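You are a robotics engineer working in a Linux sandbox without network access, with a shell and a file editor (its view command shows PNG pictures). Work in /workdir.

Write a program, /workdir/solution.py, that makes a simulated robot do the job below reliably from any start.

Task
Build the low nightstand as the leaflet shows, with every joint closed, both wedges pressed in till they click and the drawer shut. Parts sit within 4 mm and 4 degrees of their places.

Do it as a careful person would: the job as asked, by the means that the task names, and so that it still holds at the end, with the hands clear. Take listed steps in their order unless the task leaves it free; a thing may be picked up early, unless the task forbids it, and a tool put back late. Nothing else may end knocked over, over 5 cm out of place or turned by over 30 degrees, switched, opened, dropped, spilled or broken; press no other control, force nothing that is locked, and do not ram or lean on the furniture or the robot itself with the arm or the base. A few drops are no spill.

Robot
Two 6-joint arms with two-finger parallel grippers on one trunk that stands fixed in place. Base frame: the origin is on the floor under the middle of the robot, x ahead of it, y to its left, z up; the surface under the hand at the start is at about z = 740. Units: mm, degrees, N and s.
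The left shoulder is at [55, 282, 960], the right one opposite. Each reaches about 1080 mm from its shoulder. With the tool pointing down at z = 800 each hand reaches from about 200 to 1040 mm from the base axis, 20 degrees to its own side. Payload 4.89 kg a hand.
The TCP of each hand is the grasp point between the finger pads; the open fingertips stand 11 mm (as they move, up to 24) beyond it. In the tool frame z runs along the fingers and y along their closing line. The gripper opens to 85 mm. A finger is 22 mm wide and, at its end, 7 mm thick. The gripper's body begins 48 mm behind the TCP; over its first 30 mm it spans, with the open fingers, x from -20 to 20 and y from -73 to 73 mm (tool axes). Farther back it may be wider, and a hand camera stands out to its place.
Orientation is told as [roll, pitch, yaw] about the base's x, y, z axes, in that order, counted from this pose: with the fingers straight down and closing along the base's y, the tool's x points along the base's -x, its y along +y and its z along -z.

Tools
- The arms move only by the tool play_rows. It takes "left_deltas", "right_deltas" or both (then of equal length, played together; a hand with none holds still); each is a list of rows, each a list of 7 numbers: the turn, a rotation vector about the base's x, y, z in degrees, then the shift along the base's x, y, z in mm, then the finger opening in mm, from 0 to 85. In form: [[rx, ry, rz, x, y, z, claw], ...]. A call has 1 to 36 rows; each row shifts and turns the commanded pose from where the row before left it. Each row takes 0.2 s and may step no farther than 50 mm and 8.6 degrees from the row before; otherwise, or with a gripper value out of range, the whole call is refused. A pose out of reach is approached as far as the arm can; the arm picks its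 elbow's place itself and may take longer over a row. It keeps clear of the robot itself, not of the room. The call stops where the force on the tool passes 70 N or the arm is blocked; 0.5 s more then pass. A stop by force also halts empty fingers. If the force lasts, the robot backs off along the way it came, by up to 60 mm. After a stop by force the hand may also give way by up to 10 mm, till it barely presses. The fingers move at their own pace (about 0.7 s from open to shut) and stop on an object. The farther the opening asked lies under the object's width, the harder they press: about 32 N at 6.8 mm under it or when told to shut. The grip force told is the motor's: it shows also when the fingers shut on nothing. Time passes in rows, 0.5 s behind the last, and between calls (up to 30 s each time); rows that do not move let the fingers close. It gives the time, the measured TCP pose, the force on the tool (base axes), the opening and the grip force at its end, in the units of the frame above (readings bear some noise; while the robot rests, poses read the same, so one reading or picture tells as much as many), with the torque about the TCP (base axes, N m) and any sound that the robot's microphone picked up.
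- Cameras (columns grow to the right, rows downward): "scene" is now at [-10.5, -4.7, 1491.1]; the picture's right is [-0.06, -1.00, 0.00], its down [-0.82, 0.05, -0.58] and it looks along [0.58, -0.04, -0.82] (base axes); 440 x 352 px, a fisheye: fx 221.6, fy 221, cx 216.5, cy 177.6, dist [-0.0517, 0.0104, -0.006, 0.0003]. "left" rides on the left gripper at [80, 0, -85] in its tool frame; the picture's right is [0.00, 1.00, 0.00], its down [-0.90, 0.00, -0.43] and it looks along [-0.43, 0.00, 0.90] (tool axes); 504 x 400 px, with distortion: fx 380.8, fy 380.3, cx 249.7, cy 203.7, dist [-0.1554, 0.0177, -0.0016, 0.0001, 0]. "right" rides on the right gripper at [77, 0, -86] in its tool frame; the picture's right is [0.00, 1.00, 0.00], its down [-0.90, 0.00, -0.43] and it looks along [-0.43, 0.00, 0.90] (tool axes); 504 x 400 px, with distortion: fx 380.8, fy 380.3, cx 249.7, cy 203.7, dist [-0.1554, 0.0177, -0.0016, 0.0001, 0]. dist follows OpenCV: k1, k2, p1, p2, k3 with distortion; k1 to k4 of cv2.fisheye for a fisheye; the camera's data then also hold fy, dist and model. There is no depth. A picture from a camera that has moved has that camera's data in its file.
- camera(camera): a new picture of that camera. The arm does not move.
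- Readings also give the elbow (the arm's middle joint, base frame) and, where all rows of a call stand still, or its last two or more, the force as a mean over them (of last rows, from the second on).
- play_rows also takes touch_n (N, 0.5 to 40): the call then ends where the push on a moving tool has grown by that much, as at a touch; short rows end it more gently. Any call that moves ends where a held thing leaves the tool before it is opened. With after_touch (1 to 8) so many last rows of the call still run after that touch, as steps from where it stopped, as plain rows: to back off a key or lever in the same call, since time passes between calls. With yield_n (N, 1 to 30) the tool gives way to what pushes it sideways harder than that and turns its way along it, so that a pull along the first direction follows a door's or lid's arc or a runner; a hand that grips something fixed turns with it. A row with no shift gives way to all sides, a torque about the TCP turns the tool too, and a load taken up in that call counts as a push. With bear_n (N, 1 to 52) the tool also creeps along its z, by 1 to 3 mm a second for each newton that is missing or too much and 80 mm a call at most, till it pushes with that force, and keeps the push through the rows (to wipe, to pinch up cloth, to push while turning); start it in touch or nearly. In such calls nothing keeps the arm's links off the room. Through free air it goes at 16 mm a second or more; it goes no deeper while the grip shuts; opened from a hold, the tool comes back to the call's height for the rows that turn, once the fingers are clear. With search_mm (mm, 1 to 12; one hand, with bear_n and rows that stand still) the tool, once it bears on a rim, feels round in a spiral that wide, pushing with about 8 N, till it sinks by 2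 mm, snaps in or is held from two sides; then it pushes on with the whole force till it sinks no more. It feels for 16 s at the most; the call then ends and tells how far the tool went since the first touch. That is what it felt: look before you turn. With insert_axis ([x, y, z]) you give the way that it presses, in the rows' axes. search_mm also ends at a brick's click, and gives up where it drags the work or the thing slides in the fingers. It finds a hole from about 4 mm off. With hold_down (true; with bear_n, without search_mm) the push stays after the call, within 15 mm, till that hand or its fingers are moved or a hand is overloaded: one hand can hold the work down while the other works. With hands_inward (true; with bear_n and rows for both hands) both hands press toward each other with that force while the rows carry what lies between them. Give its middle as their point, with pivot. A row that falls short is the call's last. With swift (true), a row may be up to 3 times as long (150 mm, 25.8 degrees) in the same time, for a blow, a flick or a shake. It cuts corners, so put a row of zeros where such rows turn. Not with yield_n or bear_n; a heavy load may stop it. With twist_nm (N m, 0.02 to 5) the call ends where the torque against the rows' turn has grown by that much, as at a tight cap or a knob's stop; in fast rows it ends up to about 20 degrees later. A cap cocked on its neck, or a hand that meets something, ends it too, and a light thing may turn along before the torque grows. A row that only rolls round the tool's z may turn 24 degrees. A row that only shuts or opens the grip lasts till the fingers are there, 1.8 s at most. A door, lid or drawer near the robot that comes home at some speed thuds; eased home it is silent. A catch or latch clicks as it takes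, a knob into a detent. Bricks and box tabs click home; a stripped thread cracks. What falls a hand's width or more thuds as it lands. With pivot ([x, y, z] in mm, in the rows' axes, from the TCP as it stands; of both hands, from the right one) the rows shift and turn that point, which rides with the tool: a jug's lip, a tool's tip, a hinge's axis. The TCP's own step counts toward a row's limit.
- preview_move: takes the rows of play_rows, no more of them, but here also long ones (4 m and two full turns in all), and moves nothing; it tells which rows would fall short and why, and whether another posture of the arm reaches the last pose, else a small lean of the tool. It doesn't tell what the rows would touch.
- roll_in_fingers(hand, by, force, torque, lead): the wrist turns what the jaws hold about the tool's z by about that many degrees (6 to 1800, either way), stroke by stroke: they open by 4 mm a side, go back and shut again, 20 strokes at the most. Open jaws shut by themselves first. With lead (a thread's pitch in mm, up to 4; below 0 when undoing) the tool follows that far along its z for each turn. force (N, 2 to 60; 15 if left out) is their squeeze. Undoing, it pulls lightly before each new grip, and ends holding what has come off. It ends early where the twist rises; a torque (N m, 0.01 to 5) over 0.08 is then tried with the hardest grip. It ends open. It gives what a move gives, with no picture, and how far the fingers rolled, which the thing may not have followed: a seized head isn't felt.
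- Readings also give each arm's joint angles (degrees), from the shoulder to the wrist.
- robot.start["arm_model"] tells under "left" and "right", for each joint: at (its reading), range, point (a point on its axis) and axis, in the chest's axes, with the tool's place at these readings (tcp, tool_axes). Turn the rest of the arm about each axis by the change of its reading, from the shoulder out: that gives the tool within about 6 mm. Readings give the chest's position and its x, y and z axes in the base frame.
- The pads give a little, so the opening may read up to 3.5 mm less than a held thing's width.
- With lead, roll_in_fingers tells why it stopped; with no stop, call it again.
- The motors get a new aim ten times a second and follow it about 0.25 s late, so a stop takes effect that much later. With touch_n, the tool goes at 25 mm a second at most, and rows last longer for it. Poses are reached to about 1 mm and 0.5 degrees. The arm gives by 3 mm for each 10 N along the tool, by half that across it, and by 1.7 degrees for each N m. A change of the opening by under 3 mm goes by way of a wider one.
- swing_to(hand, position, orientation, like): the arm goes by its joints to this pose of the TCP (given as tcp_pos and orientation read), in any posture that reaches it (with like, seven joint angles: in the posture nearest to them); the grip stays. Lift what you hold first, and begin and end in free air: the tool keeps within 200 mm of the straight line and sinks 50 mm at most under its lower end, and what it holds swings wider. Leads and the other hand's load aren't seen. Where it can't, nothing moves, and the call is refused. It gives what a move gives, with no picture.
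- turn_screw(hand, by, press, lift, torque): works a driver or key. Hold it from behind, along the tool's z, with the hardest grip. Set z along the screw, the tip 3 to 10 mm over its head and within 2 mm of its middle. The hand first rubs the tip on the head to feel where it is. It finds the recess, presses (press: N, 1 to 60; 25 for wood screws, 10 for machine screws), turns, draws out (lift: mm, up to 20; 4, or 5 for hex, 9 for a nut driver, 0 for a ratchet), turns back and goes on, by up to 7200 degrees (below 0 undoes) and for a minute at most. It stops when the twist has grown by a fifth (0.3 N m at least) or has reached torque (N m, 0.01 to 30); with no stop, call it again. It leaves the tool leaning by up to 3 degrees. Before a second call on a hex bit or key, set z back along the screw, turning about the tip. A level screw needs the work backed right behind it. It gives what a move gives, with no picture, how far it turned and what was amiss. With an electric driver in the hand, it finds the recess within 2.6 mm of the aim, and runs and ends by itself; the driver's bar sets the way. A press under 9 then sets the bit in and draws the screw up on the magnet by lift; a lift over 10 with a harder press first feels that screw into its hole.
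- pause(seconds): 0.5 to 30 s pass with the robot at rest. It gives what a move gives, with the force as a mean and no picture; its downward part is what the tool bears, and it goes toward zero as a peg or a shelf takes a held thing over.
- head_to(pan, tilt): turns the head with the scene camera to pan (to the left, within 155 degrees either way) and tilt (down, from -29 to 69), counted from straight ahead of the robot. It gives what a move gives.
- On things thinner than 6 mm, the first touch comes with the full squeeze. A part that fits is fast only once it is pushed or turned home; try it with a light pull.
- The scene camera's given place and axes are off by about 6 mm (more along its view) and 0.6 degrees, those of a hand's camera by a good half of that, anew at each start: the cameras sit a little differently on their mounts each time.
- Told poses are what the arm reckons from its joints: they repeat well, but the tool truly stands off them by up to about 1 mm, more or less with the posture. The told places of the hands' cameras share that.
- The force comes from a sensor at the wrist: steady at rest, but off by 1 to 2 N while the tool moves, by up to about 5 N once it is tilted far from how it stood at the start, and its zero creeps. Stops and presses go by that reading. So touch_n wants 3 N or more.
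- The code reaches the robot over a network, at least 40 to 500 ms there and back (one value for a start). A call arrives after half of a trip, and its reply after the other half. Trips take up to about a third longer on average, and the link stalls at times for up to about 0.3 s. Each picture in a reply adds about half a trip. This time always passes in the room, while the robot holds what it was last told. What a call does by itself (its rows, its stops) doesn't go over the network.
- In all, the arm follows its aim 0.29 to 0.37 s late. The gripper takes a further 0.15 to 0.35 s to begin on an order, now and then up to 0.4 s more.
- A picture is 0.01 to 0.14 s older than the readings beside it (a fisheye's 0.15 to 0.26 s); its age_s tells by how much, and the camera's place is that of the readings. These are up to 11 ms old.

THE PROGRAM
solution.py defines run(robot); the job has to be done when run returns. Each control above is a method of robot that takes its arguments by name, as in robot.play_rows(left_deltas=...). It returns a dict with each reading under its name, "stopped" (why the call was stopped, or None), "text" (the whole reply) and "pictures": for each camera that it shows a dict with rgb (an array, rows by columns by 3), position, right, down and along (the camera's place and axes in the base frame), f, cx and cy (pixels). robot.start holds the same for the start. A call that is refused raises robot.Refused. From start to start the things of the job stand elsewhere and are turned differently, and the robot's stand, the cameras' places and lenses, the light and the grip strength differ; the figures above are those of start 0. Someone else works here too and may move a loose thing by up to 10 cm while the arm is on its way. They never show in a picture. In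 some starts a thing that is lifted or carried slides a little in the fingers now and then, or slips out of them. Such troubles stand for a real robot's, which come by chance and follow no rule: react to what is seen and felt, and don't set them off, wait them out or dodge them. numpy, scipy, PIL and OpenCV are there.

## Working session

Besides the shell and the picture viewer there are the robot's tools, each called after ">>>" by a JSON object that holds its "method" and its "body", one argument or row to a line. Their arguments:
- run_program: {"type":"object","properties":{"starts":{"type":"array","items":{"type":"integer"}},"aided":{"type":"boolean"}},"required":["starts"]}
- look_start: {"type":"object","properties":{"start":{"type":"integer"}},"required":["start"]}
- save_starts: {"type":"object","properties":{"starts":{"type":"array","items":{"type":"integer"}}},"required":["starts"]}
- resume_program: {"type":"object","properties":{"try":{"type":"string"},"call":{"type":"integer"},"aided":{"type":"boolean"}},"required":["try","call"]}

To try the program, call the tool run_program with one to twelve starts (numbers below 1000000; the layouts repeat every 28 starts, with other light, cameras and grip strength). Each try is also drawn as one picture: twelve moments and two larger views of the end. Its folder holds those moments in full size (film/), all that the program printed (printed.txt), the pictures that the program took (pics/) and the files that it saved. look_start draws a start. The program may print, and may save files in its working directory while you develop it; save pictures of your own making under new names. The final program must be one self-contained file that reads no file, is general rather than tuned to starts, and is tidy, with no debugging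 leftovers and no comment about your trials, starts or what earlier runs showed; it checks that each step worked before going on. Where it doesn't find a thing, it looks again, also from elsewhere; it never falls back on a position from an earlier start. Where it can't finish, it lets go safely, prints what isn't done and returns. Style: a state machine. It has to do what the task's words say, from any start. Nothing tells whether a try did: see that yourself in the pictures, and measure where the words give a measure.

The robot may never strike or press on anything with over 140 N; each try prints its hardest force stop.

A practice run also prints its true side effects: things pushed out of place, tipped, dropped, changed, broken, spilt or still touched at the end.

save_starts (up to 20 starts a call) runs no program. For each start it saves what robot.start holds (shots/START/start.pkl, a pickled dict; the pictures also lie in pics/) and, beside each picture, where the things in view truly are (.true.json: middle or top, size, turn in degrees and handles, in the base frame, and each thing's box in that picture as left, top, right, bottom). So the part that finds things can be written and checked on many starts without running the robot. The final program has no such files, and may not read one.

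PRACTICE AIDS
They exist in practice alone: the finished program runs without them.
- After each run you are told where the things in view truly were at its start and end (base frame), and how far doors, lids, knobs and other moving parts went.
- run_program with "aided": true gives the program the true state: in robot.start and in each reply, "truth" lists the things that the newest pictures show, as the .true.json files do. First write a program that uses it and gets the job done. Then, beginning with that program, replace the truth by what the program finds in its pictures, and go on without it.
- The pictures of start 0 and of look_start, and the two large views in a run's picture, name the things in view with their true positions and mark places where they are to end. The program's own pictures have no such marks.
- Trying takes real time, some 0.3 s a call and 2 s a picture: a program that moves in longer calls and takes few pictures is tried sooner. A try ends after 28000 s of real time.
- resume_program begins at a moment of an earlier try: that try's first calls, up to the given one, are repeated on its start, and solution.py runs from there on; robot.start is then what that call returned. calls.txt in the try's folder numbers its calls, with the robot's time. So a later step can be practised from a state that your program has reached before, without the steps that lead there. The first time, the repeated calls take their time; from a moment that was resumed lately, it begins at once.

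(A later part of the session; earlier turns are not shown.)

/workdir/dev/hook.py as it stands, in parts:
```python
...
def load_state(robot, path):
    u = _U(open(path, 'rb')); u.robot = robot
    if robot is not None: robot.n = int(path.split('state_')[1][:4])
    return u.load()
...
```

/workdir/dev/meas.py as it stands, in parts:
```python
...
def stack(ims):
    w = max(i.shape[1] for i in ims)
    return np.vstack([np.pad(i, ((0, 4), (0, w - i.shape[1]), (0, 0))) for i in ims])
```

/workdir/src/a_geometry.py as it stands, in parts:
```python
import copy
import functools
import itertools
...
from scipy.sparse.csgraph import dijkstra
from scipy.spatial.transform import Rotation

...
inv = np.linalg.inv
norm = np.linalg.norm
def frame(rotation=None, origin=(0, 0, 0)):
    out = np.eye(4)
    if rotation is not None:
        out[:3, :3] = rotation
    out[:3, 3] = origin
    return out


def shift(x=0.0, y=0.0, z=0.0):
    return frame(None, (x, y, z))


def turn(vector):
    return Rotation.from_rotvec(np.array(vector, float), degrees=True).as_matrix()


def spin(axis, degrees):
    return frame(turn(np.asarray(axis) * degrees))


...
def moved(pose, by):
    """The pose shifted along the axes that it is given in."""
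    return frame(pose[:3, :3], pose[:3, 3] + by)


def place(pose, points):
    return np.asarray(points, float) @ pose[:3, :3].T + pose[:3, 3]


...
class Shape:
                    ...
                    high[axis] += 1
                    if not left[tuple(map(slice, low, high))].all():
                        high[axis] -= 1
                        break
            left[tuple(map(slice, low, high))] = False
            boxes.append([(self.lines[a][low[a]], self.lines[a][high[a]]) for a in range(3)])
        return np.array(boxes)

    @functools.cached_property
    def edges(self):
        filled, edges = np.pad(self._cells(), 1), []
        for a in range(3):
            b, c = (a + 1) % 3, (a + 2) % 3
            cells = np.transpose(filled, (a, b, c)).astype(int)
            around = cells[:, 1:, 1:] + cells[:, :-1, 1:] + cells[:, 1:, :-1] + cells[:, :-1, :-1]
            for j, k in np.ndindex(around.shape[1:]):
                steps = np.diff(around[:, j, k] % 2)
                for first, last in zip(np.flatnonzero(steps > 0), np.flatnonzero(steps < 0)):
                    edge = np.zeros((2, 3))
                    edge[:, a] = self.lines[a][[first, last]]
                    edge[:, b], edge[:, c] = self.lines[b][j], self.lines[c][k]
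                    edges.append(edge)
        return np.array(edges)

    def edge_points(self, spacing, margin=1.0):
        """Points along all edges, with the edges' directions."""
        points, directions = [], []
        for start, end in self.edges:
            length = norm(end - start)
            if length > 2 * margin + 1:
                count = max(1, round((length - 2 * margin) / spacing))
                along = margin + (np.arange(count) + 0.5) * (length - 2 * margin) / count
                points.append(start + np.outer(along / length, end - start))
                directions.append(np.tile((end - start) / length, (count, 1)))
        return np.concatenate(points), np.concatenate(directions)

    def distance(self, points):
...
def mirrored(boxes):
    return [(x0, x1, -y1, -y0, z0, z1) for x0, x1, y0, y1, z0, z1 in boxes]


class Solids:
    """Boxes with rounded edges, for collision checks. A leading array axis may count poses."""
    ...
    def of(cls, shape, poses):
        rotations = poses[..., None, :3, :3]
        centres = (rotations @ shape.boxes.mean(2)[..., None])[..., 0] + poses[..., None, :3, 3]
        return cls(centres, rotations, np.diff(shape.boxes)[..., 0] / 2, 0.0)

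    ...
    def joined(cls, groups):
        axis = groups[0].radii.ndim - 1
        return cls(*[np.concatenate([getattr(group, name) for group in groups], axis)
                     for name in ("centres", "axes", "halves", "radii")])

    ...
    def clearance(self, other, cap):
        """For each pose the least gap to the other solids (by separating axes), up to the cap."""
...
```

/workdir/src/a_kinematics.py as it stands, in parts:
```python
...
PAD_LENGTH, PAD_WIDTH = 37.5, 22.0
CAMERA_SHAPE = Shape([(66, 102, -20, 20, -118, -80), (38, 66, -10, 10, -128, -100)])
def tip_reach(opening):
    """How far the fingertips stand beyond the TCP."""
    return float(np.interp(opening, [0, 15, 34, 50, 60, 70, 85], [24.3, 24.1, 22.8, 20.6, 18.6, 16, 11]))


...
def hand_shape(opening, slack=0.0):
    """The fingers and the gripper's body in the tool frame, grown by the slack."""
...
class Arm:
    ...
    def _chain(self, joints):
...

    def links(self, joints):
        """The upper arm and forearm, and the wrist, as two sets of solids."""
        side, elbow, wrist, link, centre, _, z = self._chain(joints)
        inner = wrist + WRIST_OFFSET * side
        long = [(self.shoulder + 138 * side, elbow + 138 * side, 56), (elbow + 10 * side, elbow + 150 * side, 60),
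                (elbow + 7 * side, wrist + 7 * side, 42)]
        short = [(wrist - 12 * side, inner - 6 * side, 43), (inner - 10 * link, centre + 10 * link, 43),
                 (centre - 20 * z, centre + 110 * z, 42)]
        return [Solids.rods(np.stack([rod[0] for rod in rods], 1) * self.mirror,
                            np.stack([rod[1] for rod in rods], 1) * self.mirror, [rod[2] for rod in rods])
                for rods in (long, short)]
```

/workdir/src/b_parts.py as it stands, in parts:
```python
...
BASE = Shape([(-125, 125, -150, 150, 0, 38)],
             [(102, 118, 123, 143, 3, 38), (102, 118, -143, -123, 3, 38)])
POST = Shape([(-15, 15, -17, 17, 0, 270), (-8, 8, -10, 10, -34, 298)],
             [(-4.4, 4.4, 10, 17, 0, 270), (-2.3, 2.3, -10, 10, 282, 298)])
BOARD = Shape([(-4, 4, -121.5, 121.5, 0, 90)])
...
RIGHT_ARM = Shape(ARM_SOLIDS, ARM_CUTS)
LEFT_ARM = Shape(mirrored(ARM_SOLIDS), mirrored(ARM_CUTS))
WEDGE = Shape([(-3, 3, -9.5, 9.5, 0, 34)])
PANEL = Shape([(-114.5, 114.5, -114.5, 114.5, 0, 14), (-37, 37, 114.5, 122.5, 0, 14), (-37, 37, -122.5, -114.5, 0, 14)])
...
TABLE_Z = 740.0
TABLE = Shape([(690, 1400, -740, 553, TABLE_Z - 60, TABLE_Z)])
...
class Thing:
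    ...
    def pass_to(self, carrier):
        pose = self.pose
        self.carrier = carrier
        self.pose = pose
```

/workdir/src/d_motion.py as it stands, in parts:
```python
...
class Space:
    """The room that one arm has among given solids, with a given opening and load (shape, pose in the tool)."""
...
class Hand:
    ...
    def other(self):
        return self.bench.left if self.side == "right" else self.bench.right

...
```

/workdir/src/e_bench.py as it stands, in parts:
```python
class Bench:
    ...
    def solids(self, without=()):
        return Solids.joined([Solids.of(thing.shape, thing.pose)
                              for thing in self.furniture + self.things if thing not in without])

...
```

```bash
cd /workdir; git init -q . 2>/dev/null; printf 'runs\nshots\nstart0\npics\n' > .gitignore; git add -A >/dev/null 2>&1; git -c user.name=x -c user.email=x@x commit -qm base 2>&1 | tail -1
python - <<'E'
import re
def sub(path, old, new):
    s=open(path).read(); assert s.count(old)==1,(path,old,s.count(old)); open(path,'w').write(s.replace(old,new))
sub('src/a_geometry.py','import copy\nimport functools','import collections\nimport copy\nimport enum\nimport functools')
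sub('src/a_geometry.py','from scipy.spatial.transform','from scipy.spatial import ConvexHull\nfrom scipy.spatial.transform')
sub('src/a_geometry.py','''    def edge_points(self, spacing''','''    @functools.cached_property
    def rests(self):
        """The ways to lie on a level surface: (rotation, degrees of tilt that it takes to topple)."""
        rests = []
        for plane in np.unique(ConvexHull(self.corners).equations.round(5), axis=0):
            rotation = Rotation.align_vectors([-Z], [plane[:3]])[0].as_matrix()
            corners = (self.corners - self.centroid) @ rotation.T
            height = -corners[:, 2].min()
            foot = ConvexHull(corners[corners[:, 2] < 0.1 - height, :2])
            steadiness = np.degrees(np.arctan2(-foot.equations[:, 2].max(), height))
            if steadiness > 4:
                rests.append((rotation, steadiness))
        return sorted(rests, key=lambda rest: -rest[1])

    def lying(self, rotation, spot):
        """The pose, so turned, that has its centroid over the spot and its lowest point at the spot's height."""
        pose = frame(rotation, spot - rotation @ self.centroid)
        pose[2, 3] = spot[2] - (self.corners @ rotation[2]).min()
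        return pose

    def edge_points(self, spacing''')
sub('src/a_kinematics.py','''    def links(self, joints):''','''    def wrists(self, joints):
        """The two ends of the wrist."""
        _, _, wrist, _, centre, _, _ = self._chain(joints)
        return np.stack([wrist, centre], 1) * self.mirror

    def links(self, joints):''')
E
cat > src/g_grasps.py <<'E'


# ---------------------------------------------------------------------------
# Grasps
# ---------------------------------------------------------------------------
DENSITY = 7.3e-6      # N/mm3
PAD_TWIST = 230.0     # N mm that the whole pads hold about their closing line
BACK_OFF, LIFT = 50.0, 40.0
FINGER_GAP = 8.0      # the least that the fingers are opened beyond a part's width


class Grasps:
    """Tool poses in a part's frame, from clamps: (closing axis, box whose two faces the pads press)."""

    def __init__(self, shape, clamps, spacing, farthest=65.0, least_cover=0.3):
        self.shape, self.clamps = shape, [(axis, np.sort(np.reshape(box, (3, 2)))) for axis, box in clamps]
        self.weight = DENSITY * np.diff(shape.boxes).prod((1, 2)).sum()
        found = [self._from_clamp(*clamp, spacing, farthest, least_cover) for clamp in self.clamps]
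        self.poses, self.widths, self.covers = [np.concatenate(column) for column in zip(*found)]
        self.margins = np.full(len(self.poses), 2.5)

    @staticmethod
    def _covers(poses, axis, box):
        """The share of the pads that lies on a clamp."""
        tip = tip_reach(np.ptp(box[axis]))
        pad = np.array([(x * PAD_WIDTH, 0, tip - z * PAD_LENGTH, 1)
                        for x in np.linspace(-0.42, 0.42, 6) for z in np.linspace(0.04, 0.96, 13)])
        touched = (poses @ pad.T)[:, :3]
        return ((touched > box[:, :1]) & (touched < box[:, 1:])).all(1).mean(1)

    def _from_clamp(self, axis, box, spacing, farthest, least_cover):
        width = float(np.ptp(box[axis]))
        b, c = np.delete(np.eye(3), axis, 0)
        grid = [np.unique(np.clip(middle + np.arange(-20, 21) * spacing, low + 3, high - 3))
                for middle, (low, high) in zip(self.shape.centroid, box)]
        grid[axis] = [box[axis].mean()]
        spots = np.array(list(itertools.product(*grid)))
        spots = spots[norm(np.delete(spots - self.shape.centroid, axis, 1), axis=1) <= farthest]
        poses = np.array([frame(np.column_stack([np.cross(y, z), y, z]), spot - (tip_reach(width) - 13) * z)
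                          for z in [np.cos(a) * b + np.sin(a) * c for a in np.radians(np.arange(0, 360, 15))]
                          for y in (np.cross(b, c), np.cross(c, b)) for spot in spots])
        covers = self._covers(poses, axis, box)
        keep = covers >= least_cover
        part = Solids.of(self.shape, np.eye(4))
        for spare, back, least in ((1, 0, 0.0), (FINGER_GAP, 0, 2.0), (FINGER_GAP, 20, 2.0), (FINGER_GAP, 45, 2.0)):
            tools = poses[keep] @ shift(z=-back)
            hand, camera = [Solids.of(shape, tools) for shape in (hand_shape(round(width + spare)), CAMERA_SHAPE)]
            keep[keep] = (hand.clearance(part, 3) >= least) & (camera.clearance(part, 8) >= 6)
        return poses[keep], np.full(keep.sum(), width), covers[keep]

    def with_held(self, part):
        """These grasps and, as the last, the very one in which the part is held."""
        pose, extended = inv(part.local), copy.copy(self)
        cover = max([0.1] + [self._covers(pose[None], axis, box)[0] for axis, box in self.clamps
                             if abs(pose[axis, 1]) > 0.9])
        extended.poses = np.concatenate([self.poses, pose[None]])
        extended.widths, extended.covers = np.append(self.widths, part.clamped), np.append(self.covers, cover)
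        extended.margins = np.append(self.margins, 0.0)
        return extended

    def twists(self, chosen):
        """Dotted with the upward direction in the part's frame, these give the share of the pads' hold
        that the part's weight takes up by twisting."""
        lever = np.cross(self.poses[chosen, :3, 1], self.shape.centroid - self.poses[chosen, :3, 3])
        return lever * self.weight / (PAD_TWIST * np.sqrt(self.covers[chosen]))[..., None]

    @property
    def flaws(self):
        """The cost that each grasp has wherever it is used."""
        return 2 * (1 - self.covers) + np.minimum(norm(self.twists(slice(None)), axis=1), 1) ** 2

    def reach_costs(self, arm, chosen, poses):
        """The joint angles and a cost for each of the part's poses and each chosen grasp, whatever is in the way."""
        joints, slack = arm.joints((poses[:, None] @ self.poses[chosen]).reshape(-1, 4, 4))
        slack, strain = slack.reshape(len(poses), -1), np.abs(poses[:, 2, :3] @ self.twists(chosen).T)
        margins = self.margins[chosen]
        costs = np.maximum(14 - slack, 0) / 7 + 2 * strain ** 2
        costs[(slack < margins - 1) | (strain > 0.9 - 0.1 * margins)] = np.inf
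        return joints.reshape(len(poses), -1, 6), costs

    def costs(self, arm, among, poses, obstacles):
        """For each grasp among those marked, the cost of holding the part so at all of the poses and of
        letting go at the first; infinite where that cannot be done."""
        chosen, out = np.flatnonzero(among), np.full(len(among), np.inf)
        if not len(chosen):
            return out
        joints, costs = self.reach_costs(arm, chosen, np.array(poses))
        backed, slack = arm.joints(poses[0] @ self.poses[chosen] @ shift(z=-BACK_OFF))
        joints, costs = np.concatenate([joints, backed[None]]), costs.max(0)
        costs[(slack < 0) | (np.ptp(joints, axis=0).max(1) > 90)] = np.inf
        for width, (stage, at) in itertools.product(np.unique(self.widths[chosen]), enumerate(joints)):
            rows = np.flatnonzero(np.isfinite(costs) & (self.widths[chosen] == width))
            if len(rows):
                gaps = Space(arm, obstacles, width + FINGER_GAP * (stage in (0, len(poses)))).clearance(at[rows], 10)
                if stage < len(poses):
                    own = Solids.joined(arm.links(at[rows])).clearance(Solids.of(self.shape, poses[stage]), 15)
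                    gaps = np.minimum(gaps, own - 5)
                costs[rows] += np.where(gaps < self.margins[chosen[rows]], np.inf, (10 - gaps) ** 2 / 50 / (1 + stage))
        out[chosen] = costs
        return out


ARM_CLAMPS = [(1, (-60, 15, -17, 17, 0, 28)), (1, (-140, -60, -17, 9, 0, 28)), (1, (-216, -140, -17, 17, 0, 28)),
              (2, (-211, -20, -1, 17, -10, 28))]


@functools.lru_cache(None)
def grasps_of(shape):
    if shape is POST:
        return Grasps(shape, [(axis, (-15, 15, -17, 17, 0, 270)) for axis in (0, 1)], 10.0, 72.0, 0.4)
    if shape is BOARD:
        return Grasps(shape, [(0, shape.boxes[0])], 10.0, 80.0)
    if shape in (RIGHT_ARM, LEFT_ARM):
        axes, boxes = zip(*ARM_CLAMPS)
        return Grasps(shape, list(zip(axes, boxes if shape is RIGHT_ARM else mirrored(boxes))), 5.0, 62.0)
    if shape is WEDGE:
        return Grasps(shape, [(axis, shape.boxes[0]) for axis in (0, 1)], 3.0, least_cover=0.12)
    if shape is PANEL:
        return Grasps(shape, [(2, shape.boxes[0])], 15.0, 116.0, 0.8)
    return Grasps(shape, [(0, (-18, 0, -150, 150, 0, 99.5))], 8.0, 60.0, 0.8)
E
cat > src/h_planning.py <<'E'


# ---------------------------------------------------------------------------
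# Planning how a part gets into the grasp that its joint needs
# ---------------------------------------------------------------------------
REGRASP_COST = 3.0
Regrasp = collections.namedtuple("Regrasp", "hold station taken")   # taken: the other hand's grasp in a hand-over
HAND_BALLS = np.array([(0, 18, 8, 14), (0, -18, 8, 14), (0, 26, -22, 18), (0, -26, -22, 18), (0, 40, -62, 30),
                       (0, -40, -62, 30), (0, 0, -100, 42), (0, 0, -170, 45), (84, 0, -99, 30)], float)


def best_of(costs):
    """The (hand, grasp) indices of the least cost."""
    return tuple(map(int, np.unravel_index(costs.argmin(), costs.shape)))


class Transfer:
    """The ways to hold one part, as arrays of costs with a row for each hand and a column for each grasp."""

    def __init__(self, bench, part):
        self.bench, self.part, self.held = bench, part, isinstance(part.carrier, Hand)
        self.grasps = grasps_of(part.shape).with_held(part) if self.held else grasps_of(part.shape)
        self.obstacles = bench.solids([part])
        self.any = np.zeros((2, len(self.grasps.poses)))

    def along(self, poses, among):
        """The costs of holding the part at all the poses, for the holds whose cost so far is finite."""
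        return np.array([self.grasps.costs(hand.arm, np.isfinite(row), poses, self.obstacles)
                         for hand, row in zip(self.bench.hands, among)])

    def lifting(self, pose, among):
        return self.along([pose, moved(pose, LIFT * Z)], among)

    def present(self):
        """The holds that are to be had without a regrasp."""
        if not self.held:
            return self.lifting(self.part.pose, self.any) + self.grasps.flaws
        holds = self.any + np.inf
        holds[self.bench.hands.index(self.part.carrier), -1] = self.grasps.flaws[-1]
        return holds

    def _clear(self, poses, least):
        return np.concatenate([Solids.of(self.part.shape, chunk).clearance(self.obstacles, least + 1) >= least
                               for chunk in np.array_split(poses, len(poses) // 500 + 1)])

    @functools.cached_property
    def resting_places(self):
        """Poses in which the part could be put down, on the table or on the base."""
        shape, random, count = self.part.shape, np.random.default_rng(1), 14000
        spots = np.column_stack([random.uniform(TABLE.low[0] + 45, 980, count),
                                 random.uniform(TABLE.low[1] + 80, TABLE.high[1] - 80, count), np.full(count, TABLE_Z)])
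        spots[:1000] = place(self.bench.base.pose, random.uniform(-1, 1, (1000, 3)) * (70, 90, 0) + BASE.high[2] * Z)
        rests = np.array([shape.lying(rotation, np.zeros(3)) for rotation, steadiness in shape.rests if steadiness > 14])
        poses = np.tile(np.eye(4), (count, 1, 1))
        poses[:, :3, :3], poses[:, :3, 3] = turn(np.outer(random.uniform(0, 360, count), Z)), spots
        poses = poses @ rests[random.integers(len(rests), size=count)]
        return poses[(spots[:, 0] > TABLE.low[0] + 40) & self._clear(shift(z=14) @ poses, 12)]

    @functools.cached_property
    def meeting_places(self):
        """Poses over the table in which the part could pass from hand to hand."""
        random, count = np.random.default_rng(2), 2500
        rotations = (turn(np.outer(random.uniform(0, 90, count), Z)) @ turn(np.outer(random.choice([0, 0, 30, 45], count), Y))
                     @ Rotation.create_group("O").as_matrix()[random.integers(24, size=count)])
        poses = np.tile(np.eye(4), (count, 1, 1))
        poses[:, :3, :3] = rotations
        poses[:, :3, 3] = (random.uniform((TABLE.low[0] + 90, -200, TABLE_Z + 130), (900, 150, TABLE_Z + 320), (count, 3))
                           - rotations @ self.part.shape.centroid)
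        return poses[self._clear(poses, 30)]

    def _bounds(self, stations, holds, resting):
        """For each station and hand, about the least that one of the holds costs there."""
        bounds, random = np.full((len(stations), 2), np.inf), np.random.default_rng(3)
        for side, hand in enumerate(self.bench.hands):
            chosen = np.flatnonzero(np.isfinite(holds[side]))
            chosen = chosen[np.argsort(holds[side, chosen] + random.uniform(0, 2.5, len(chosen)))[:160]]
            for rows in np.array_split(np.arange(len(stations)), len(stations) // 600 + 1) if len(chosen) else ():
                joints, costs = self.grasps.reach_costs(hand.arm, chosen, stations[rows])
                if resting:
                    reached = np.isfinite(costs)
                    wrists = hand.arm.wrists(joints[reached])
                    low = (wrists[..., 2] < TABLE_Z + 50) & (wrists[..., 0] > TABLE.low[0] - 50)
                    costs[reached] += np.where(low.any(1), np.inf, 0)
                    costs[self._lowest(stations[rows], chosen) < 2] = np.inf
                bounds[rows, side] = (costs + holds[side, chosen]).min(1)
        return bounds

    def _lowest(self, stations, chosen):
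        """How far the hand stays above the surface on which the part rests."""
        ups, which = np.unique(stations[:, 2, :3].round(4), axis=0, return_inverse=True)
        lowest = np.zeros((len(ups), len(chosen)))
        for column, grasp in enumerate(chosen):
            hand = np.vstack([hand_shape(round(self.grasps.widths[grasp] + FINGER_GAP)).corners, CAMERA_SHAPE.corners])
            lowest[:, column] = (place(self.grasps.poses[grasp], hand) @ ups.T).min(0)
        return (lowest - (self.part.shape.corners @ ups.T).min(0)[:, None])[which.ravel()]

    def _by_setting_down(self, station, holds, wanted):
        before = holds + self.lifting(station, holds)
        if np.isfinite(before).any():
            yield best_of(before), before.min() + self.lifting(station, wanted)

    def _by_handing_over(self, station, holds, wanted):
        grasps, before = self.grasps, holds + self.along([station], holds)
        after = self.along([station], wanted + before.min(1)[::-1, None])
        for side, giver in enumerate(self.bench.hands):
            given, taken = np.flatnonzero(np.isfinite(before[side])), np.flatnonzero(np.isfinite(after[1 - side]))
            if not len(given) or not len(taken):
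                continue
            balls = [(grasps.poses[rows, :3, :3] @ HAND_BALLS[:, :3].T + grasps.poses[rows, :3, 3:]).astype(np.float32)
                     for rows in (given, taken)]
            overlap = np.array([(HAND_BALLS[:, 3] + HAND_BALLS[:, 3:] - norm(ball[:, :, None] - balls[1][:, :, None],
                                                                         axis=1)).max((1, 2)) for ball in balls[0]])
            pairs = before[side, given, None] + (after + wanted)[1 - side, taken] + 0.2 * np.maximum(overlap + 8, 0)
            joints = giver.other.arm.joints(station @ grasps.poses[taken])[0]
            for grasp in given[np.argsort(pairs.min(1))[:2]]:
                body = giver.solids(giver.arm.joints((station @ grasps.poses[grasp])[None])[0][0],
                                    grasps.widths[grasp] + FINGER_GAP)
                gaps = Space(giver.other.arm, body, grasps.widths[taken].max() + FINGER_GAP).clearance(joints, 25)
                costs = self.any + np.inf
                costs[1 - side, taken] = (before[side, grasp] + after[1 - side, taken]
                                          + np.where(gaps < 6, np.inf, (25 - gaps) ** 2 / 300))
                yield (side, int(grasp)), costs

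    def regrasps(self, holds, wanted, widely=False):
        """The costs of the wanted holds that one regrasp leads to, and for each that regrasp.
        Either the best is sought, or widely for many."""
        reached, moves, wanted = self.any + np.inf, {}, wanted + self.grasps.flaws
        if self.held:
            wanted[:, -1] = np.inf
        for resting in (True, False):
            stations = self.resting_places if resting else self.meeting_places
            detours = REGRASP_COST + norm(stations[:, :3, :3] @ self.part.shape.middle + stations[:, :3, 3]
                                          - self.part.middle, axis=1) / 800
            before, after = self._bounds(stations, holds, resting), self._bounds(stations, wanted, resting)
            bounds = detours + (before.min(1) + after.min(1) if resting else (before + after[:, ::-1]).min(1))
            order = np.argsort(bounds + np.random.default_rng(4).uniform(0, 6 if widely else 0.8, len(bounds)))
            found = 0
            for at in order[np.isfinite(bounds[order])][:150]:
                way = self._by_setting_down if resting else self._by_handing_over
                for hold, costs in way(stations[at], holds, wanted):
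                    costs = costs + detours[at] + self.grasps.flaws
                    for key in map(tuple, np.argwhere(costs < reached).tolist()):
                        moves[key] = Regrasp(hold, stations[at], None if resting else key[1])
                    reached, found = np.minimum(reached, costs), found + np.isfinite(costs).any()
                if found >= (30 if widely else 12):
                    break
        return reached, moves

    def first_step(self, wanted):
        """The hold to begin with and the regrasp to follow it, with no station if none is needed.
        None if two regrasps do not lead to a wanted hold."""
        holds = self.present()
        if not np.isfinite(holds).any() or not np.isfinite(wanted).any():
            return None
        step, cost = Regrasp(best_of(holds + wanted), None, None), (holds + wanted).min()
        if cost > holds.min() + (wanted + self.grasps.flaws).min() + REGRASP_COST + 1:
            once, moves = self.regrasps(holds, wanted)
            if (once + wanted).min() < cost:
                step, cost = moves[best_of(once + wanted)], (once + wanted).min()
        if not np.isfinite(cost):
            once, moves = self.regrasps(holds, self.any, True)
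            twice, later = self.regrasps(once, wanted)
            step = moves[later[best_of(twice + wanted)].hold] if later else None
        return step
E
cat > /tmp/f4.py <<'E'
exec(open('/workdir/dev/env.py').read())
b=load_state(None,'/workdir/runs/008_start0/state_0024_surveyed.pkl')
T={t.name:t for t in b.things}; b.base=T['base']; T['panel'].shape=PANEL
for n in ('POST','BOARD','RIGHT_ARM','WEDGE','PANEL','DRAWER'):
    t=time.time(); g=grasps_of(globals()[n]); print(n,len(g.poses),[(int(a),int(c)) for a,c in zip(*np.unique(g.widths,return_counts=True))],round(time.time()-t,1),[round(r[1]) for r in g.shape.rests])
def show(tr,h,pose):
    g=tr.grasps; P=pose@g.poses[h[1]]
    return f"{b.hands[h[0]].side} w{g.widths[h[1]]} cov{g.covers[h[1]]:.2f} loc{g.poses[h[1]][:3,3].round()} at{P[:3,3].round()} dir{P[:3,2]} cam{P[:3,0]}"
def test(name,seat,way,pref=None):
    part=T[name]; B=b.base.pose
    for k in range(3):
        t=time.time(); tr=Transfer(b,part)
        among=tr.any+(0 if pref is None else pref(tr.grasps))
        wanted=among+tr.along([B@shift(*w)@seat for w in way],among)
        st=tr.first_step(wanted)
        print(name,'wanted',np.isfinite(wanted).sum(1),'present',np.isfinite(tr.present()).sum(1),'%.1fs'%(time.time()-t))
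        if st is None: print('  NONE'); break
        print('  hold',show(tr,st.hold,part.pose))
        if st.station is None: print('  seat',show(tr,st.hold,B@seat),wanted[st.hold]); break
        print('  station',show(tr,st.hold,st.station),'up',st.station[2,:3])
        if st.taken is None: part.pose=st.station
        else:
            print('  taken',show(tr,(1-st.hold[0],st.taken),st.station)); h=(1-st.hold[0],st.taken)
            print('  seat',show(tr,h,B@seat),wanted[h]); break
    part.pose=B@seat; part.pass_to(b.base)
low=lambda g:np.where((g.poses[:,2,3]<135)&(g.poses[:,2,2]<.05),0,np.inf)
test('p1',shift(110,-133,38),[(0,0,0),(0,0,45)],low)
test('p2',shift(110,133,38)@spin(Z,180),[(0,0,0),(0,0,45)],low)
T['la'].pose=moved(T['la'].pose,(0,-45,0))
b.base.pose=frame(turn(Z*-63),(785,-320,740))
test('b0',shift(110,0,38),[(0,0,8),(0,0,130),(0,0,310)])
test('b1',shift(110,0,128),[(0,0,0),(0,0,110),(0,0,220)])
test('b2',shift(110,0,218),[(0,0,0),(0,0,130)])
test('la',shift(110,133,308),[(0,0,0),(0,0,38)])
T['ra'].pose=moved(T['ra'].pose,(-120,-60,0))
test('ra',shift(110,-133,308),[(0,0,0),(0,0,38)])
test('w1',shift(110,133,320),[(0,0,9),(0,0,38)])
test('w2',shift(110,-133,320),[(0,0,9),(0,0,38)])
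E
python /tmp/f4.py
```

```text
bash: line 67: git: command not found
POST 3305 [(30, 1645), (34, 1660)] 1.2 [47, 47, 43, 40]
BOARD 1660 [(8, 1660)] 0.5 [85, 85, 5, 5]
RIGHT_ARM 405 [(26, 232), (34, 73), (38, 100)] 1.8 [73, 36, 17, 16, 7, 6]
WEDGE 4160 [(6, 3696), (19, 464)] 0.3 [72, 72, 18, 18, 10, 10]
PANEL 544 [(14, 544)] 0.7 [87, 87]
DRAWER 400 [(18, 400)] 0.6 [62, 49, 28, 14, 14, 7]
p1 wanted [ 0 79] present [ 0 20] 2.6s
  hold right w34.0 cov0.46 loc[-22.   0. 133.] at[ 921. -310.  777.] dir[-0.  0. -1.] cam[-1. -0.  0.]
  station right w34.0 cov0.46 loc[-22.   0. 133.] at[ 895. -203.  815.] dir[-0.  0. -1.] cam[-0.33  0.94  0.  ] up [-1.  0.  0.]
p1 wanted [ 0 79] present [ 12 264] 0.8s
  hold right w34.0 cov0.54 loc[-17.   0. 130.] at[ 896. -206.  810.] dir[ 0.23 -0.67 -0.71] cam[ 0.23 -0.67  0.71]
  seat right w34.0 cov0.54 loc[-17.   0. 130.] at[1056. -242.  908.] dir[ 0.71  0.05 -0.71] cam[-0.71 -0.05 -0.71] 0.08236318977514344
p2 wanted [26  0] present [ 0 91] 2.3s
  hold right w34.0 cov0.50 loc[-18.   0. 148.] at[ 882. -382.  773.] dir[ 0.5   0.01 -0.87] cam[-0.87 -0.02 -0.5 ]
  station right w34.0 cov0.50 loc[-18.   0. 148.] at[ 831. -131.  990.] dir[ 0.02  0.87 -0.5 ] cam[0.01 0.5  0.87] up [0. 0. 1.]
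  taken left w34.0 cov0.45 loc[ 20.   0. 108.] at[832. -92. 950.] dir[-0.02 -0.87 -0.5 ] cam[ 0.01  0.5  -0.87]
  seat left w34.0 cov0.45 loc[ 20.   0. 108.] at[1035.   23.  886.] dir[ 0.86  0.06 -0.5 ] cam[-0.5  -0.03 -0.87] 1.428471772520624
b0 wanted [ 0 12] present [379 126] 3.1s
  hold left w8.0 cov1.00 loc[ 0. 76. 75.] at[824. 146. 821.] dir[ 0.5  -0.   -0.87] cam[-0.87  0.   -0.5 ]
  station left w8.0 cov1.00 loc[ 0. 76. 75.] at[ 767.  198. 1021.] dir[ 0.95 -0.3   0.  ] cam[0.3  0.95 0.  ] up [1. 0. 0.]
  taken right w8.0 cov0.46 loc[  0. -50.  98.] at[ 772.   70. 1021.] dir[0.98 0.22 0.  ] cam[-0.22  0.98  0.  ]
  seat right w8.0 cov0.46 loc[  0. -50.  98.] at[ 790. -441.  876.] dir[-0. -0. -1.] cam[ 0.89  0.45 -0.  ] 0.5116115690784493
b1 wanted [  0 133] present [0 0] 0.2s
  NONE
b2 wanted [  0 352] present [359 200] 4.0s
  hold left w8.0 cov1.00 loc[ 0. 26. 75.] at[874.  96. 821.] dir[ 0.5  -0.   -0.87] cam[-0.87  0.   -0.5 ]
  station left w8.0 cov1.00 loc[ 0. 26. 75.] at[804.  66. 978.] dir[ 0.86 -0.28 -0.43] cam[ 0.18  0.95 -0.25] up [0.87 0.   0.5 ]
  taken right w8.0 cov1.00 loc[  0. -43.  76.] at[821.   0. 979.] dir[ 0.74  0.48 -0.48] cam[ 0.48 -0.87 -0.13]
  seat right w8.0 cov1.00 loc[  0. -43.  76.] at[ 797. -437. 1034.] dir[ 0.23  0.12 -0.97] cam[-0.86 -0.44 -0.26] 0.11348864073676393
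la wanted [ 0 84] present [ 0 36] 2.1s
  hold right w38.0 cov0.46 loc[-128.  -23.    9.] at[ 817. -601.  780.] dir[-0. -0. -1.] cam[ 0.09  1.   -0.  ]
  seat right w38.0 cov0.46 loc[-128.  -23.    9.] at[ 875. -254. 1057.] dir[0.89 0.45 0.  ] cam[-0.45  0.89  0.  ] 0.4177443065191761
ra wanted [ 11 180] present [ 0 36] 4.4s
  hold right w38.0 cov0.46 loc[-113.   23.    9.] at[ 866. -623.  780.] dir[ 0. -0. -1.] cam[-0.06  1.   -0.  ]
  station right w38.0 cov0.46 loc[-113.   23.    9.] at[ 797. -626.  829.] dir[0.99 0.1  0.  ] cam[-0.1   0.99  0.  ] up [0. 0. 1.]
ra wanted [ 11 180] present [  0 212] 0.2s
  hold right w26.0 cov0.69 loc[-113.   -4.   26.] at[ 824. -623.  846.] dir[ 0. -0. -1.] cam[-0.1   0.99 -0.  ]
  seat right w26.0 cov0.69 loc[-113.   -4.   26.] at[ 662. -380. 1074.] dir[-0.  0. -1.] cam[ 0.45 -0.89 -0.  ] 0.0
w1 wanted [  0 104] present [66 15] 186.9s
  hold right w19.0 cov0.15 loc[-11.   0.  31.] at[742. -82. 779.] dir[1.   0.04 0.  ] cam[ 0. -0. -1.]
  station right w19.0 cov0.15 loc[-11.   0.  31.] at[795. 115. 922.] dir[ 0.97 -0.26  0.  ] cam[-0.18 -0.68  0.71] up [ 0.   -0.71 -0.71]
  taken left w6.0 cov0.37 loc[ 0. -6. -7.] at[799.  91. 953.] dir[ 0.07  0.25 -0.97] cam[0.25 0.93 0.26]
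  seat left w6.0 cov0.37 loc[ 0. -6. -7.] at[ 948. -360. 1053.] dir[0.45 0.23 0.87] cam[-0.77 -0.39  0.5 ] inf
w2 wanted [  0 333] present [54  1] 121.5s
  NONE
```

```bash
cd /workdir; sed -i 's/return Grasps(shape, \[(0, shape.boxes\[0\])\], 10.0, 80.0)/return Grasps(shape, [(0, shape.boxes[0])], 10.0, 115.0)/' src/g_grasps.py; cat > /tmp/f5.py <<'E'
exec(open('/workdir/dev/env.py').read())
b=load_state(None,'/workdir/runs/008_start0/state_0024_surveyed.pkl')
T={t.name:t for t in b.things}; b.base=T['base']; T['panel'].shape=PANEL
def show(tr,h,pose):
    g=tr.grasps; P=pose@g.poses[h[1]]
    return f"{b.hands[h[0]].side} w{g.widths[h[1]]} cov{g.covers[h[1]]:.2f} loc{g.poses[h[1]][:3,3].round()} at{P[:3,3].round()} dir{P[:3,2]} cam{P[:3,0]}"
S=dict(p1=shift(110,-133,38),p2=shift(110,133,38)@spin(Z,180),b0=shift(110,0,38),b1=shift(110,0,128),b2=shift(110,0,218),la=shift(110,133,308),ra=shift(110,-133,308))
P0={n:T[n].pose for n in T}
for n in S: T[n].pass_to(b.base); T[n].local=S[n]
def direct(name,seat,way,syms,v=False,src=None):
    part=T[name]; B=b.base.pose; tr=Transfer(b,part)
    if src is not None: keep=part.pose; part.pose=src
    holds=tr.present() if src is not False else tr.any
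    if src is not None: part.pose=keep
    cs=[holds+tr.along([B@shift(*w)@seat@s for w in way],holds) for s in syms]
    k=int(np.argmin([c.min() for c in cs])); c=cs[k]
    if v and np.isfinite(c.min()): print('   ',name,c.min().round(1),show(tr,best_of(c),part.pose),'\n        ',show(tr,best_of(c),B@seat@syms[k]))
    return '%4.1f'%c.min()
I=np.eye(4); two=[I,spin(Z,180)]; four=[I,spin(Z,180),shift(z=14)@spin(X,180),shift(z=14)@spin(Y,180)]
def site(th,xc,yc,v=False):
    b.base.pose=frame(turn(Z*th),(xc,yc,740)); out=[]
    for w in ('w1','w2'):
        for y in (133,-133): out.append(direct(w,shift(110,y,320),[(0,0,9),(0,0,30)],two,v))
    out.append('|'); out.append(direct('panel',shift(10,0,308),[(0,0,0),(0,0,45)],four,v))
    b.things.remove(T['panel']); out.append(direct('dr',shift(-106,0,235),[(-60,0,0),(-205,0,5)],[I],v)); b.things.append(T['panel'])
    b.things.remove(T['ra']); out.append(direct('la',S['la'],[(0,0,0),(0,0,38)],[I],v,moved(P0['la'],(20,-150,0))@shift(0,0,0))); b.things.append(T['ra'])
    print(th,xc,yc,' '.join(out))
if __name__=='__main__':
  for th in (-55,-63,-72):
    for xc in (770,800):
        for yc in (-325,-365,-405): site(th,xc,yc)
E
python /tmp/f5.py
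```

```text
-55 770 -325  inf  1.4  inf  2.1 |  1.0  1.0  1.5
-55 770 -365  inf  1.4  inf  1.7 |  1.0  inf  1.5
-55 770 -405  inf  1.4  inf  1.4 |  1.0  inf  1.5
-55 800 -325  inf  1.4  inf  2.1 |  1.0  1.6  1.5
-55 800 -365  inf  1.4  inf  1.7 |  1.0  inf  1.5
-55 800 -405  inf  1.4  inf  1.4 |  1.0  inf  1.5
-63 770 -325  3.3  2.1  inf  inf |  1.0  1.0  2.3
-63 770 -365  3.3  1.4  3.3  2.1 |  1.0  1.4  1.6
-63 770 -405  3.5  1.4  3.5  1.4 |  1.0  inf  1.5
-63 800 -325  inf  2.1  inf  2.4 |  1.0  1.0  2.4
-63 800 -365  inf  1.4  inf  2.1 |  1.0  2.4  1.7
-63 800 -405  inf  1.4  inf  1.4 |  1.0  inf  1.5
-72 770 -325  2.2  2.1  inf  inf |  1.0  1.0  inf
-72 770 -365  2.2  1.4  2.2  2.1 |  1.0  1.0  inf
-72 770 -405  2.4  1.4  2.4  1.9 |  1.0  2.0  3.6
-72 800 -325  inf  2.1  inf  inf |  1.0  1.0  inf
-72 800 -365  inf  1.4  inf  2.1 |  1.0  1.4  inf
-72 800 -405  inf  1.4  inf  2.1 |  1.0  inf  4.1
```

```bash
cd /workdir; cat > /tmp/f6.py <<'E'
__name__='x'
exec(open('/tmp/f5.py').read())
for th,xc,yc in ((-63,770,-365),(-60,780,-345)):
  b.base.pose=B=frame(turn(Z*th),(xc,yc,740))
  for w in ('w1','w2'):
    tr=Transfer(b,T[w]); g=tr.grasps; pres=tr.present()
    wl=tr.along([B@shift(110,133,320+z) for z in (9,30)],tr.any)+g.flaws
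    ang=np.round(np.degrees(np.arctan2(g.poses[:,1,2]+g.poses[:,0,2],-g.poses[:,2,2]))); roll=np.sign(g.poses[:,0,1]+g.poses[:,1,1])
    for wd in (6,19):
      for r in (1,-1):
        print(w,wd,r,' '.join('%d:%s/%s/%s'%(a,*['%.1f'%c[(g.widths==wd)&(ang==a)&(roll==r)].min(initial=9.9) for c in (pres[0],pres[1],wl[1])]) for a in range(-75,76,15)).replace('9.9',' - '))
E
python /tmp/f6.py
```

```text
w1 6 1 -75: - / - / -  -60: - / - / -  -45: - / - / -  -30: - / - / -  -15:2.1/2.1/ -  0:1.4/1.4/ -  15:2.3/ - /2.5 30: - / - /1.4 45: - / - /1.5 60: - / - /1.4 75: - / - / - 
w1 6 -1 -75: - / - / -  -60:2.3/ - / -  -45: - / - / -  -30: - / - / -  -15:2.1/2.1/ -  0:1.4/1.4/ -  15:2.3/ - /2.5 30: - / - /1.4 45: - / - /1.5 60: - / - /1.4 75: - / - / - 
w1 19 1 -75: - / - / -  -60: - / - / -  -45: - / - / -  -30: - / - / -  -15: - / - / -  0:1.9/1.9/ -  15: - / - / -  30: - / - /3.3 45: - / - /1.9 60: - / - / -  75: - / - / - 
w1 19 -1 -75: - / - / -  -60: - / - / -  -45: - / - / -  -30: - / - / -  -15: - / - / -  0:1.9/3.0/ -  15: - / - / -  30: - / - /3.3 45: - / - /1.9 60: - / - /2.0 75: - / - / - 
w2 6 1 -75: - / - / -  -60: - / - / -  -45: - / - / -  -30: - / - / -  -15:2.1/2.1/ -  0:1.4/ - / -  15: - / - /2.5 30: - / - /1.4 45: - / - /1.5 60: - / - /1.4 75: - / - / - 
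w2 6 -1 -75: - / - / -  -60:2.3/ - / -  -45: - / - / -  -30: - / - / -  -15:2.1/2.1/ -  0:1.4/ - / -  15: - / - /2.5 30: - / - /1.4 45: - / - /1.5 60: - / - /1.4 75: - / - / - 
w2 19 1 -75: - / - / -  -60: - / - / -  -45: - / - / -  -30: - / - / -  -15: - / - / -  0:1.9/ - / -  15: - / - / -  30: - / - /3.3 45: - / - /1.9 60: - / - / -  75: - / - / - 
w2 19 -1 -75: - / - / -  -60: - / - / -  -45: - / - / -  -30: - / - / -  -15: - / - / -  0:1.9/ - / -  15: - / - / -  30: - / - /3.3 45: - / - /1.9 60: - / - /2.0 75: - / - / - 
w1 6 1 -75: - / - / -  -60: - / - / -  -45: - / - / -  -30: - / - / -  -15:2.1/2.1/ -  0:1.4/1.4/ -  15:2.3/ - / -  30: - / - /1.4 45: - / - /1.5 60: - / - /1.4 75: - / - / - 
w1 6 -1 -75: - / - / -  -60:2.3/ - / -  -45: - / - / -  -30: - / - / -  -15:2.1/2.1/ -  0:1.4/1.4/ -  15:2.3/ - / -  30: - / - /1.4 45: - / - /1.5 60: - / - /1.4 75: - / - / - 
w1 19 1 -75: - / - / -  -60: - / - / -  -45: - / - / -  -30: - / - / -  -15: - / - / -  0:1.9/1.9/ -  15: - / - / -  30: - / - / -  45: - / - /1.9 60: - / - / -  75: - / - / - 
w1 19 -1 -75: - / - / -  -60: - / - / -  -45: - / - / -  -30: - / - / -  -15: - / - / -  0:1.9/3.0/ -  15: - / - / -  30: - / - / -  45: - / - /1.9 60: - / - /2.0 75: - / - / - 
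w2 6 1 -75: - / - / -  -60: - / - / -  -45: - / - / -  -30: - / - / -  -15:2.1/2.1/ -  0:1.4/ - / -  15: - / - / -  30: - / - /1.4 45: - / - /1.5 60: - / - /1.4 75: - / - / - 
w2 6 -1 -75: - / - / -  -60:2.3/ - / -  -45: - / - / -  -30: - / - / -  -15:2.1/2.1/ -  0:1.4/ - / -  15: - / - / -  30: - / - /1.4 45: - / - /1.5 60: - / - /1.4 75: - / - / - 
w2 19 1 -75: - / - / -  -60: - / - / -  -45: - / - / -  -30: - / - / -  -15: - / - / -  0:1.9/ - / -  15: - / - / -  30: - / - / -  45: - / - /1.9 60: - / - / -  75: - / - / - 
w2 19 -1 -75: - / - / -  -60: - / - / -  -45: - / - / -  -30: - / - / -  -15: - / - / -  0:1.9/ - / -  15: - / - / -  30: - / - / -  45: - / - /1.9 60: - / - /2.0 75: - / - / - 
```

```bash
cd /workdir; cat dev/x3.py | tail -25; cut -c1-520 runs/010_start0/log.txt | tail -22
```

```text
    fit(views, {t: RESTING for t in b.things}, b.things, (4, 3, 2, 1.5, 1.5), True)
    log([h.mount_error for h in b.hands], [(t.name, t.middle.round(1), round(support(views, [t], b.things)[1], 2)) for t in b.things])
def pick(h, t, grasp, opening, back=60):
    tool = t.pose @ grasp
    h.travel(tool @ shift(z=-back), opening); h.glide(tool, 10); h.grip(0)
    t.pass_to(h); t.local = inv(grasp); t.held_width = h.width; h.load = t
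def release(h, opening, back=60):
    t, h.load = h.load, None; t.pass_to(None); h.grip(opening); h.glide(h.aim @ shift(z=-back), 15)
def post_grasp(z, lean, roll=0): return tool_at((0, 0, z), lean, 0, roll)
def run(robot):
    robot = Proxy(robot); b = Bench(robot); survey(b); save_state(robot, b, 'surveyed')
    T = {t.name: t for t in b.things}; h = b.right; base = T['base']
    p = max(T['p1'], T['p2'], key=lambda t: t.middle[1])
    pick(h, p, post_grasp(150, 70, 180), 44)
    h.glide(moved(h.aim, 70 * Z), 15)
    spot = frame(turn(Z * 25) @ LIE['post']); spot = moved(spot, base.middle + (-30, -40, 34) - place(spot, POST.middle))
    h.travel(moved(spot, 25 * Z) @ inv(p.local)); h.line(moved(h.aim, -30 * Z), 5, touch_n=5); release(h, 60)
    v = h.look(); fit([v], {p: RESTING, base: RESTING}, b.things); log('post', gap(p.pose, spot), support([v], [p], b.things))
    pick(h, p, post_grasp(70, 52), 56)
    h.glide(moved(h.aim, 80 * Z), 15)
    seat = base.pose @ shift(110, -133, 38)
    h.travel(moved(seat, 60 * Z) @ inv(p.local))
    h.glide(moved(seat, 42 * Z) @ inv(p.local))
    v = h.look()
    save_state(robot, (b, v), 'above')
46 t=76.4 camera{'camera': 'right'} 
[ 955.28 -115.4   759.02] [-50.49 -29.47  42.81   0.1    0.44  -0.11] (108, np.float64(0.8183347477071713))
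47 t=78.5  Rx5 d=[46.6, 33.2, -5.9] c=0 -> [1060.8, -241.0, 893.3] [0.0, -52.4, 3.9] F[-2.1, 1.9, -0.3] M[-0.11, -0.01, -0.22] w=33.9 g=31.7 
above [-1.86  0.05 36.62  0.1   0.34 -0.01]
48 t=80.8 {'touch_n': 4} Rx8 d=[0.0, 0.0, -16.0] c=0 -> [1061.8, -240.9, 882.2] [0.6, -52.4, 3.4] F[-2.3, 2.5, -1.0] M[-0.08, -0.07, -0.26] w=33.9 g=31.6 ["stopped in row 8 (right hand): the force on the tool changed by as much as was asked; the commanded pose now lies on the row's line, as far along as the tool got"]
touch [-0.85  0.58 25.52  0.47  0.34 -0.03]
49 t=85.3 {'bear_n': 15, 'search_mm': 3, 'insert_axis': [0, 0, -1]} Rx3 d=[0.0, 0.0, 0.0] c=0 -> [1061.6, -240.1, 856.9] [-0.3, -53.6, 4.1] F[-3.0, 2.3, 3.1] M[-0.05, -0.06, -0.18] w=33.9 g=31.7 ['the right tool went since the first touch: [0.6, 0.5, -8.1]', 'stopped in row 3 (right hand): it sank and bears again, or is held from two sides; the commanded pose is now the measured one']
search [ 0.64  0.64  0.48 -0.08 -0.86 -0.04]
50 t=85.3 camera{'camera': 'right'} 
in hand [-0.12  0.15 -0.4   0.08 -0.24 -0.05]
seen [ 0.52  0.79  0.08  0.01 -1.1  -0.09]
51 t=87.4 {'touch_n': 20} Rx12 d=[0.0, 0.0, -45.0] c=0 -> [1062.0, -240.1, 855.4] [-0.3, -54.5, 4.0] F[-0.6, 2.6, 1.6] M[-0.12, -0.19, -0.27] w=33.9 g=32.1 ["stopped in row 6 (right hand): the force on the tool changed by as much as was asked; the commanded pose now lies on the row's line, as far along as the tool got"]
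push [ 2.16  0.75 -1.21  0.01 -2.   -0.19]
52 t=87.4 camera{'camera': 'right'} 
in hand [-2.52 -0.02 -0.29  0.11  1.59 -0.01]
seen [-0.35  0.74 -1.59  0.12 -0.41 -0.2 ]
53 t=89.5 {'touch_n': 9} Rx5 d=[0.0, 0.0, 10.0] c=0 -> [1062.4, -240.1, 865.3] [0.0, -53.4, 3.8] F[-1.9, 1.3, -1.1] M[-0.05, -0.05, -0.18] w=33.9 g=31.7 
pull [-1.47  0.96  8.11  0.29  0.69 -0.15]
54 t=91.0 pause{'seconds': 1} 
55 t=93.5 {'touch_n': 15} Rx8 d=[0.0, 0.0, -15.0] c=0 -> [1062.1, -239.8, 855.4] [-0.3, -53.7, 4.0] F[-2.5, 2.0, 7.8] M[-0.18, 0.05, -0.24] w=33.9 g=31.9 
push [-1.33  1.03 -1.74  0.12  0.39 -0.2 ]
56 t=93.5 camera{'camera': 'right'} 
```

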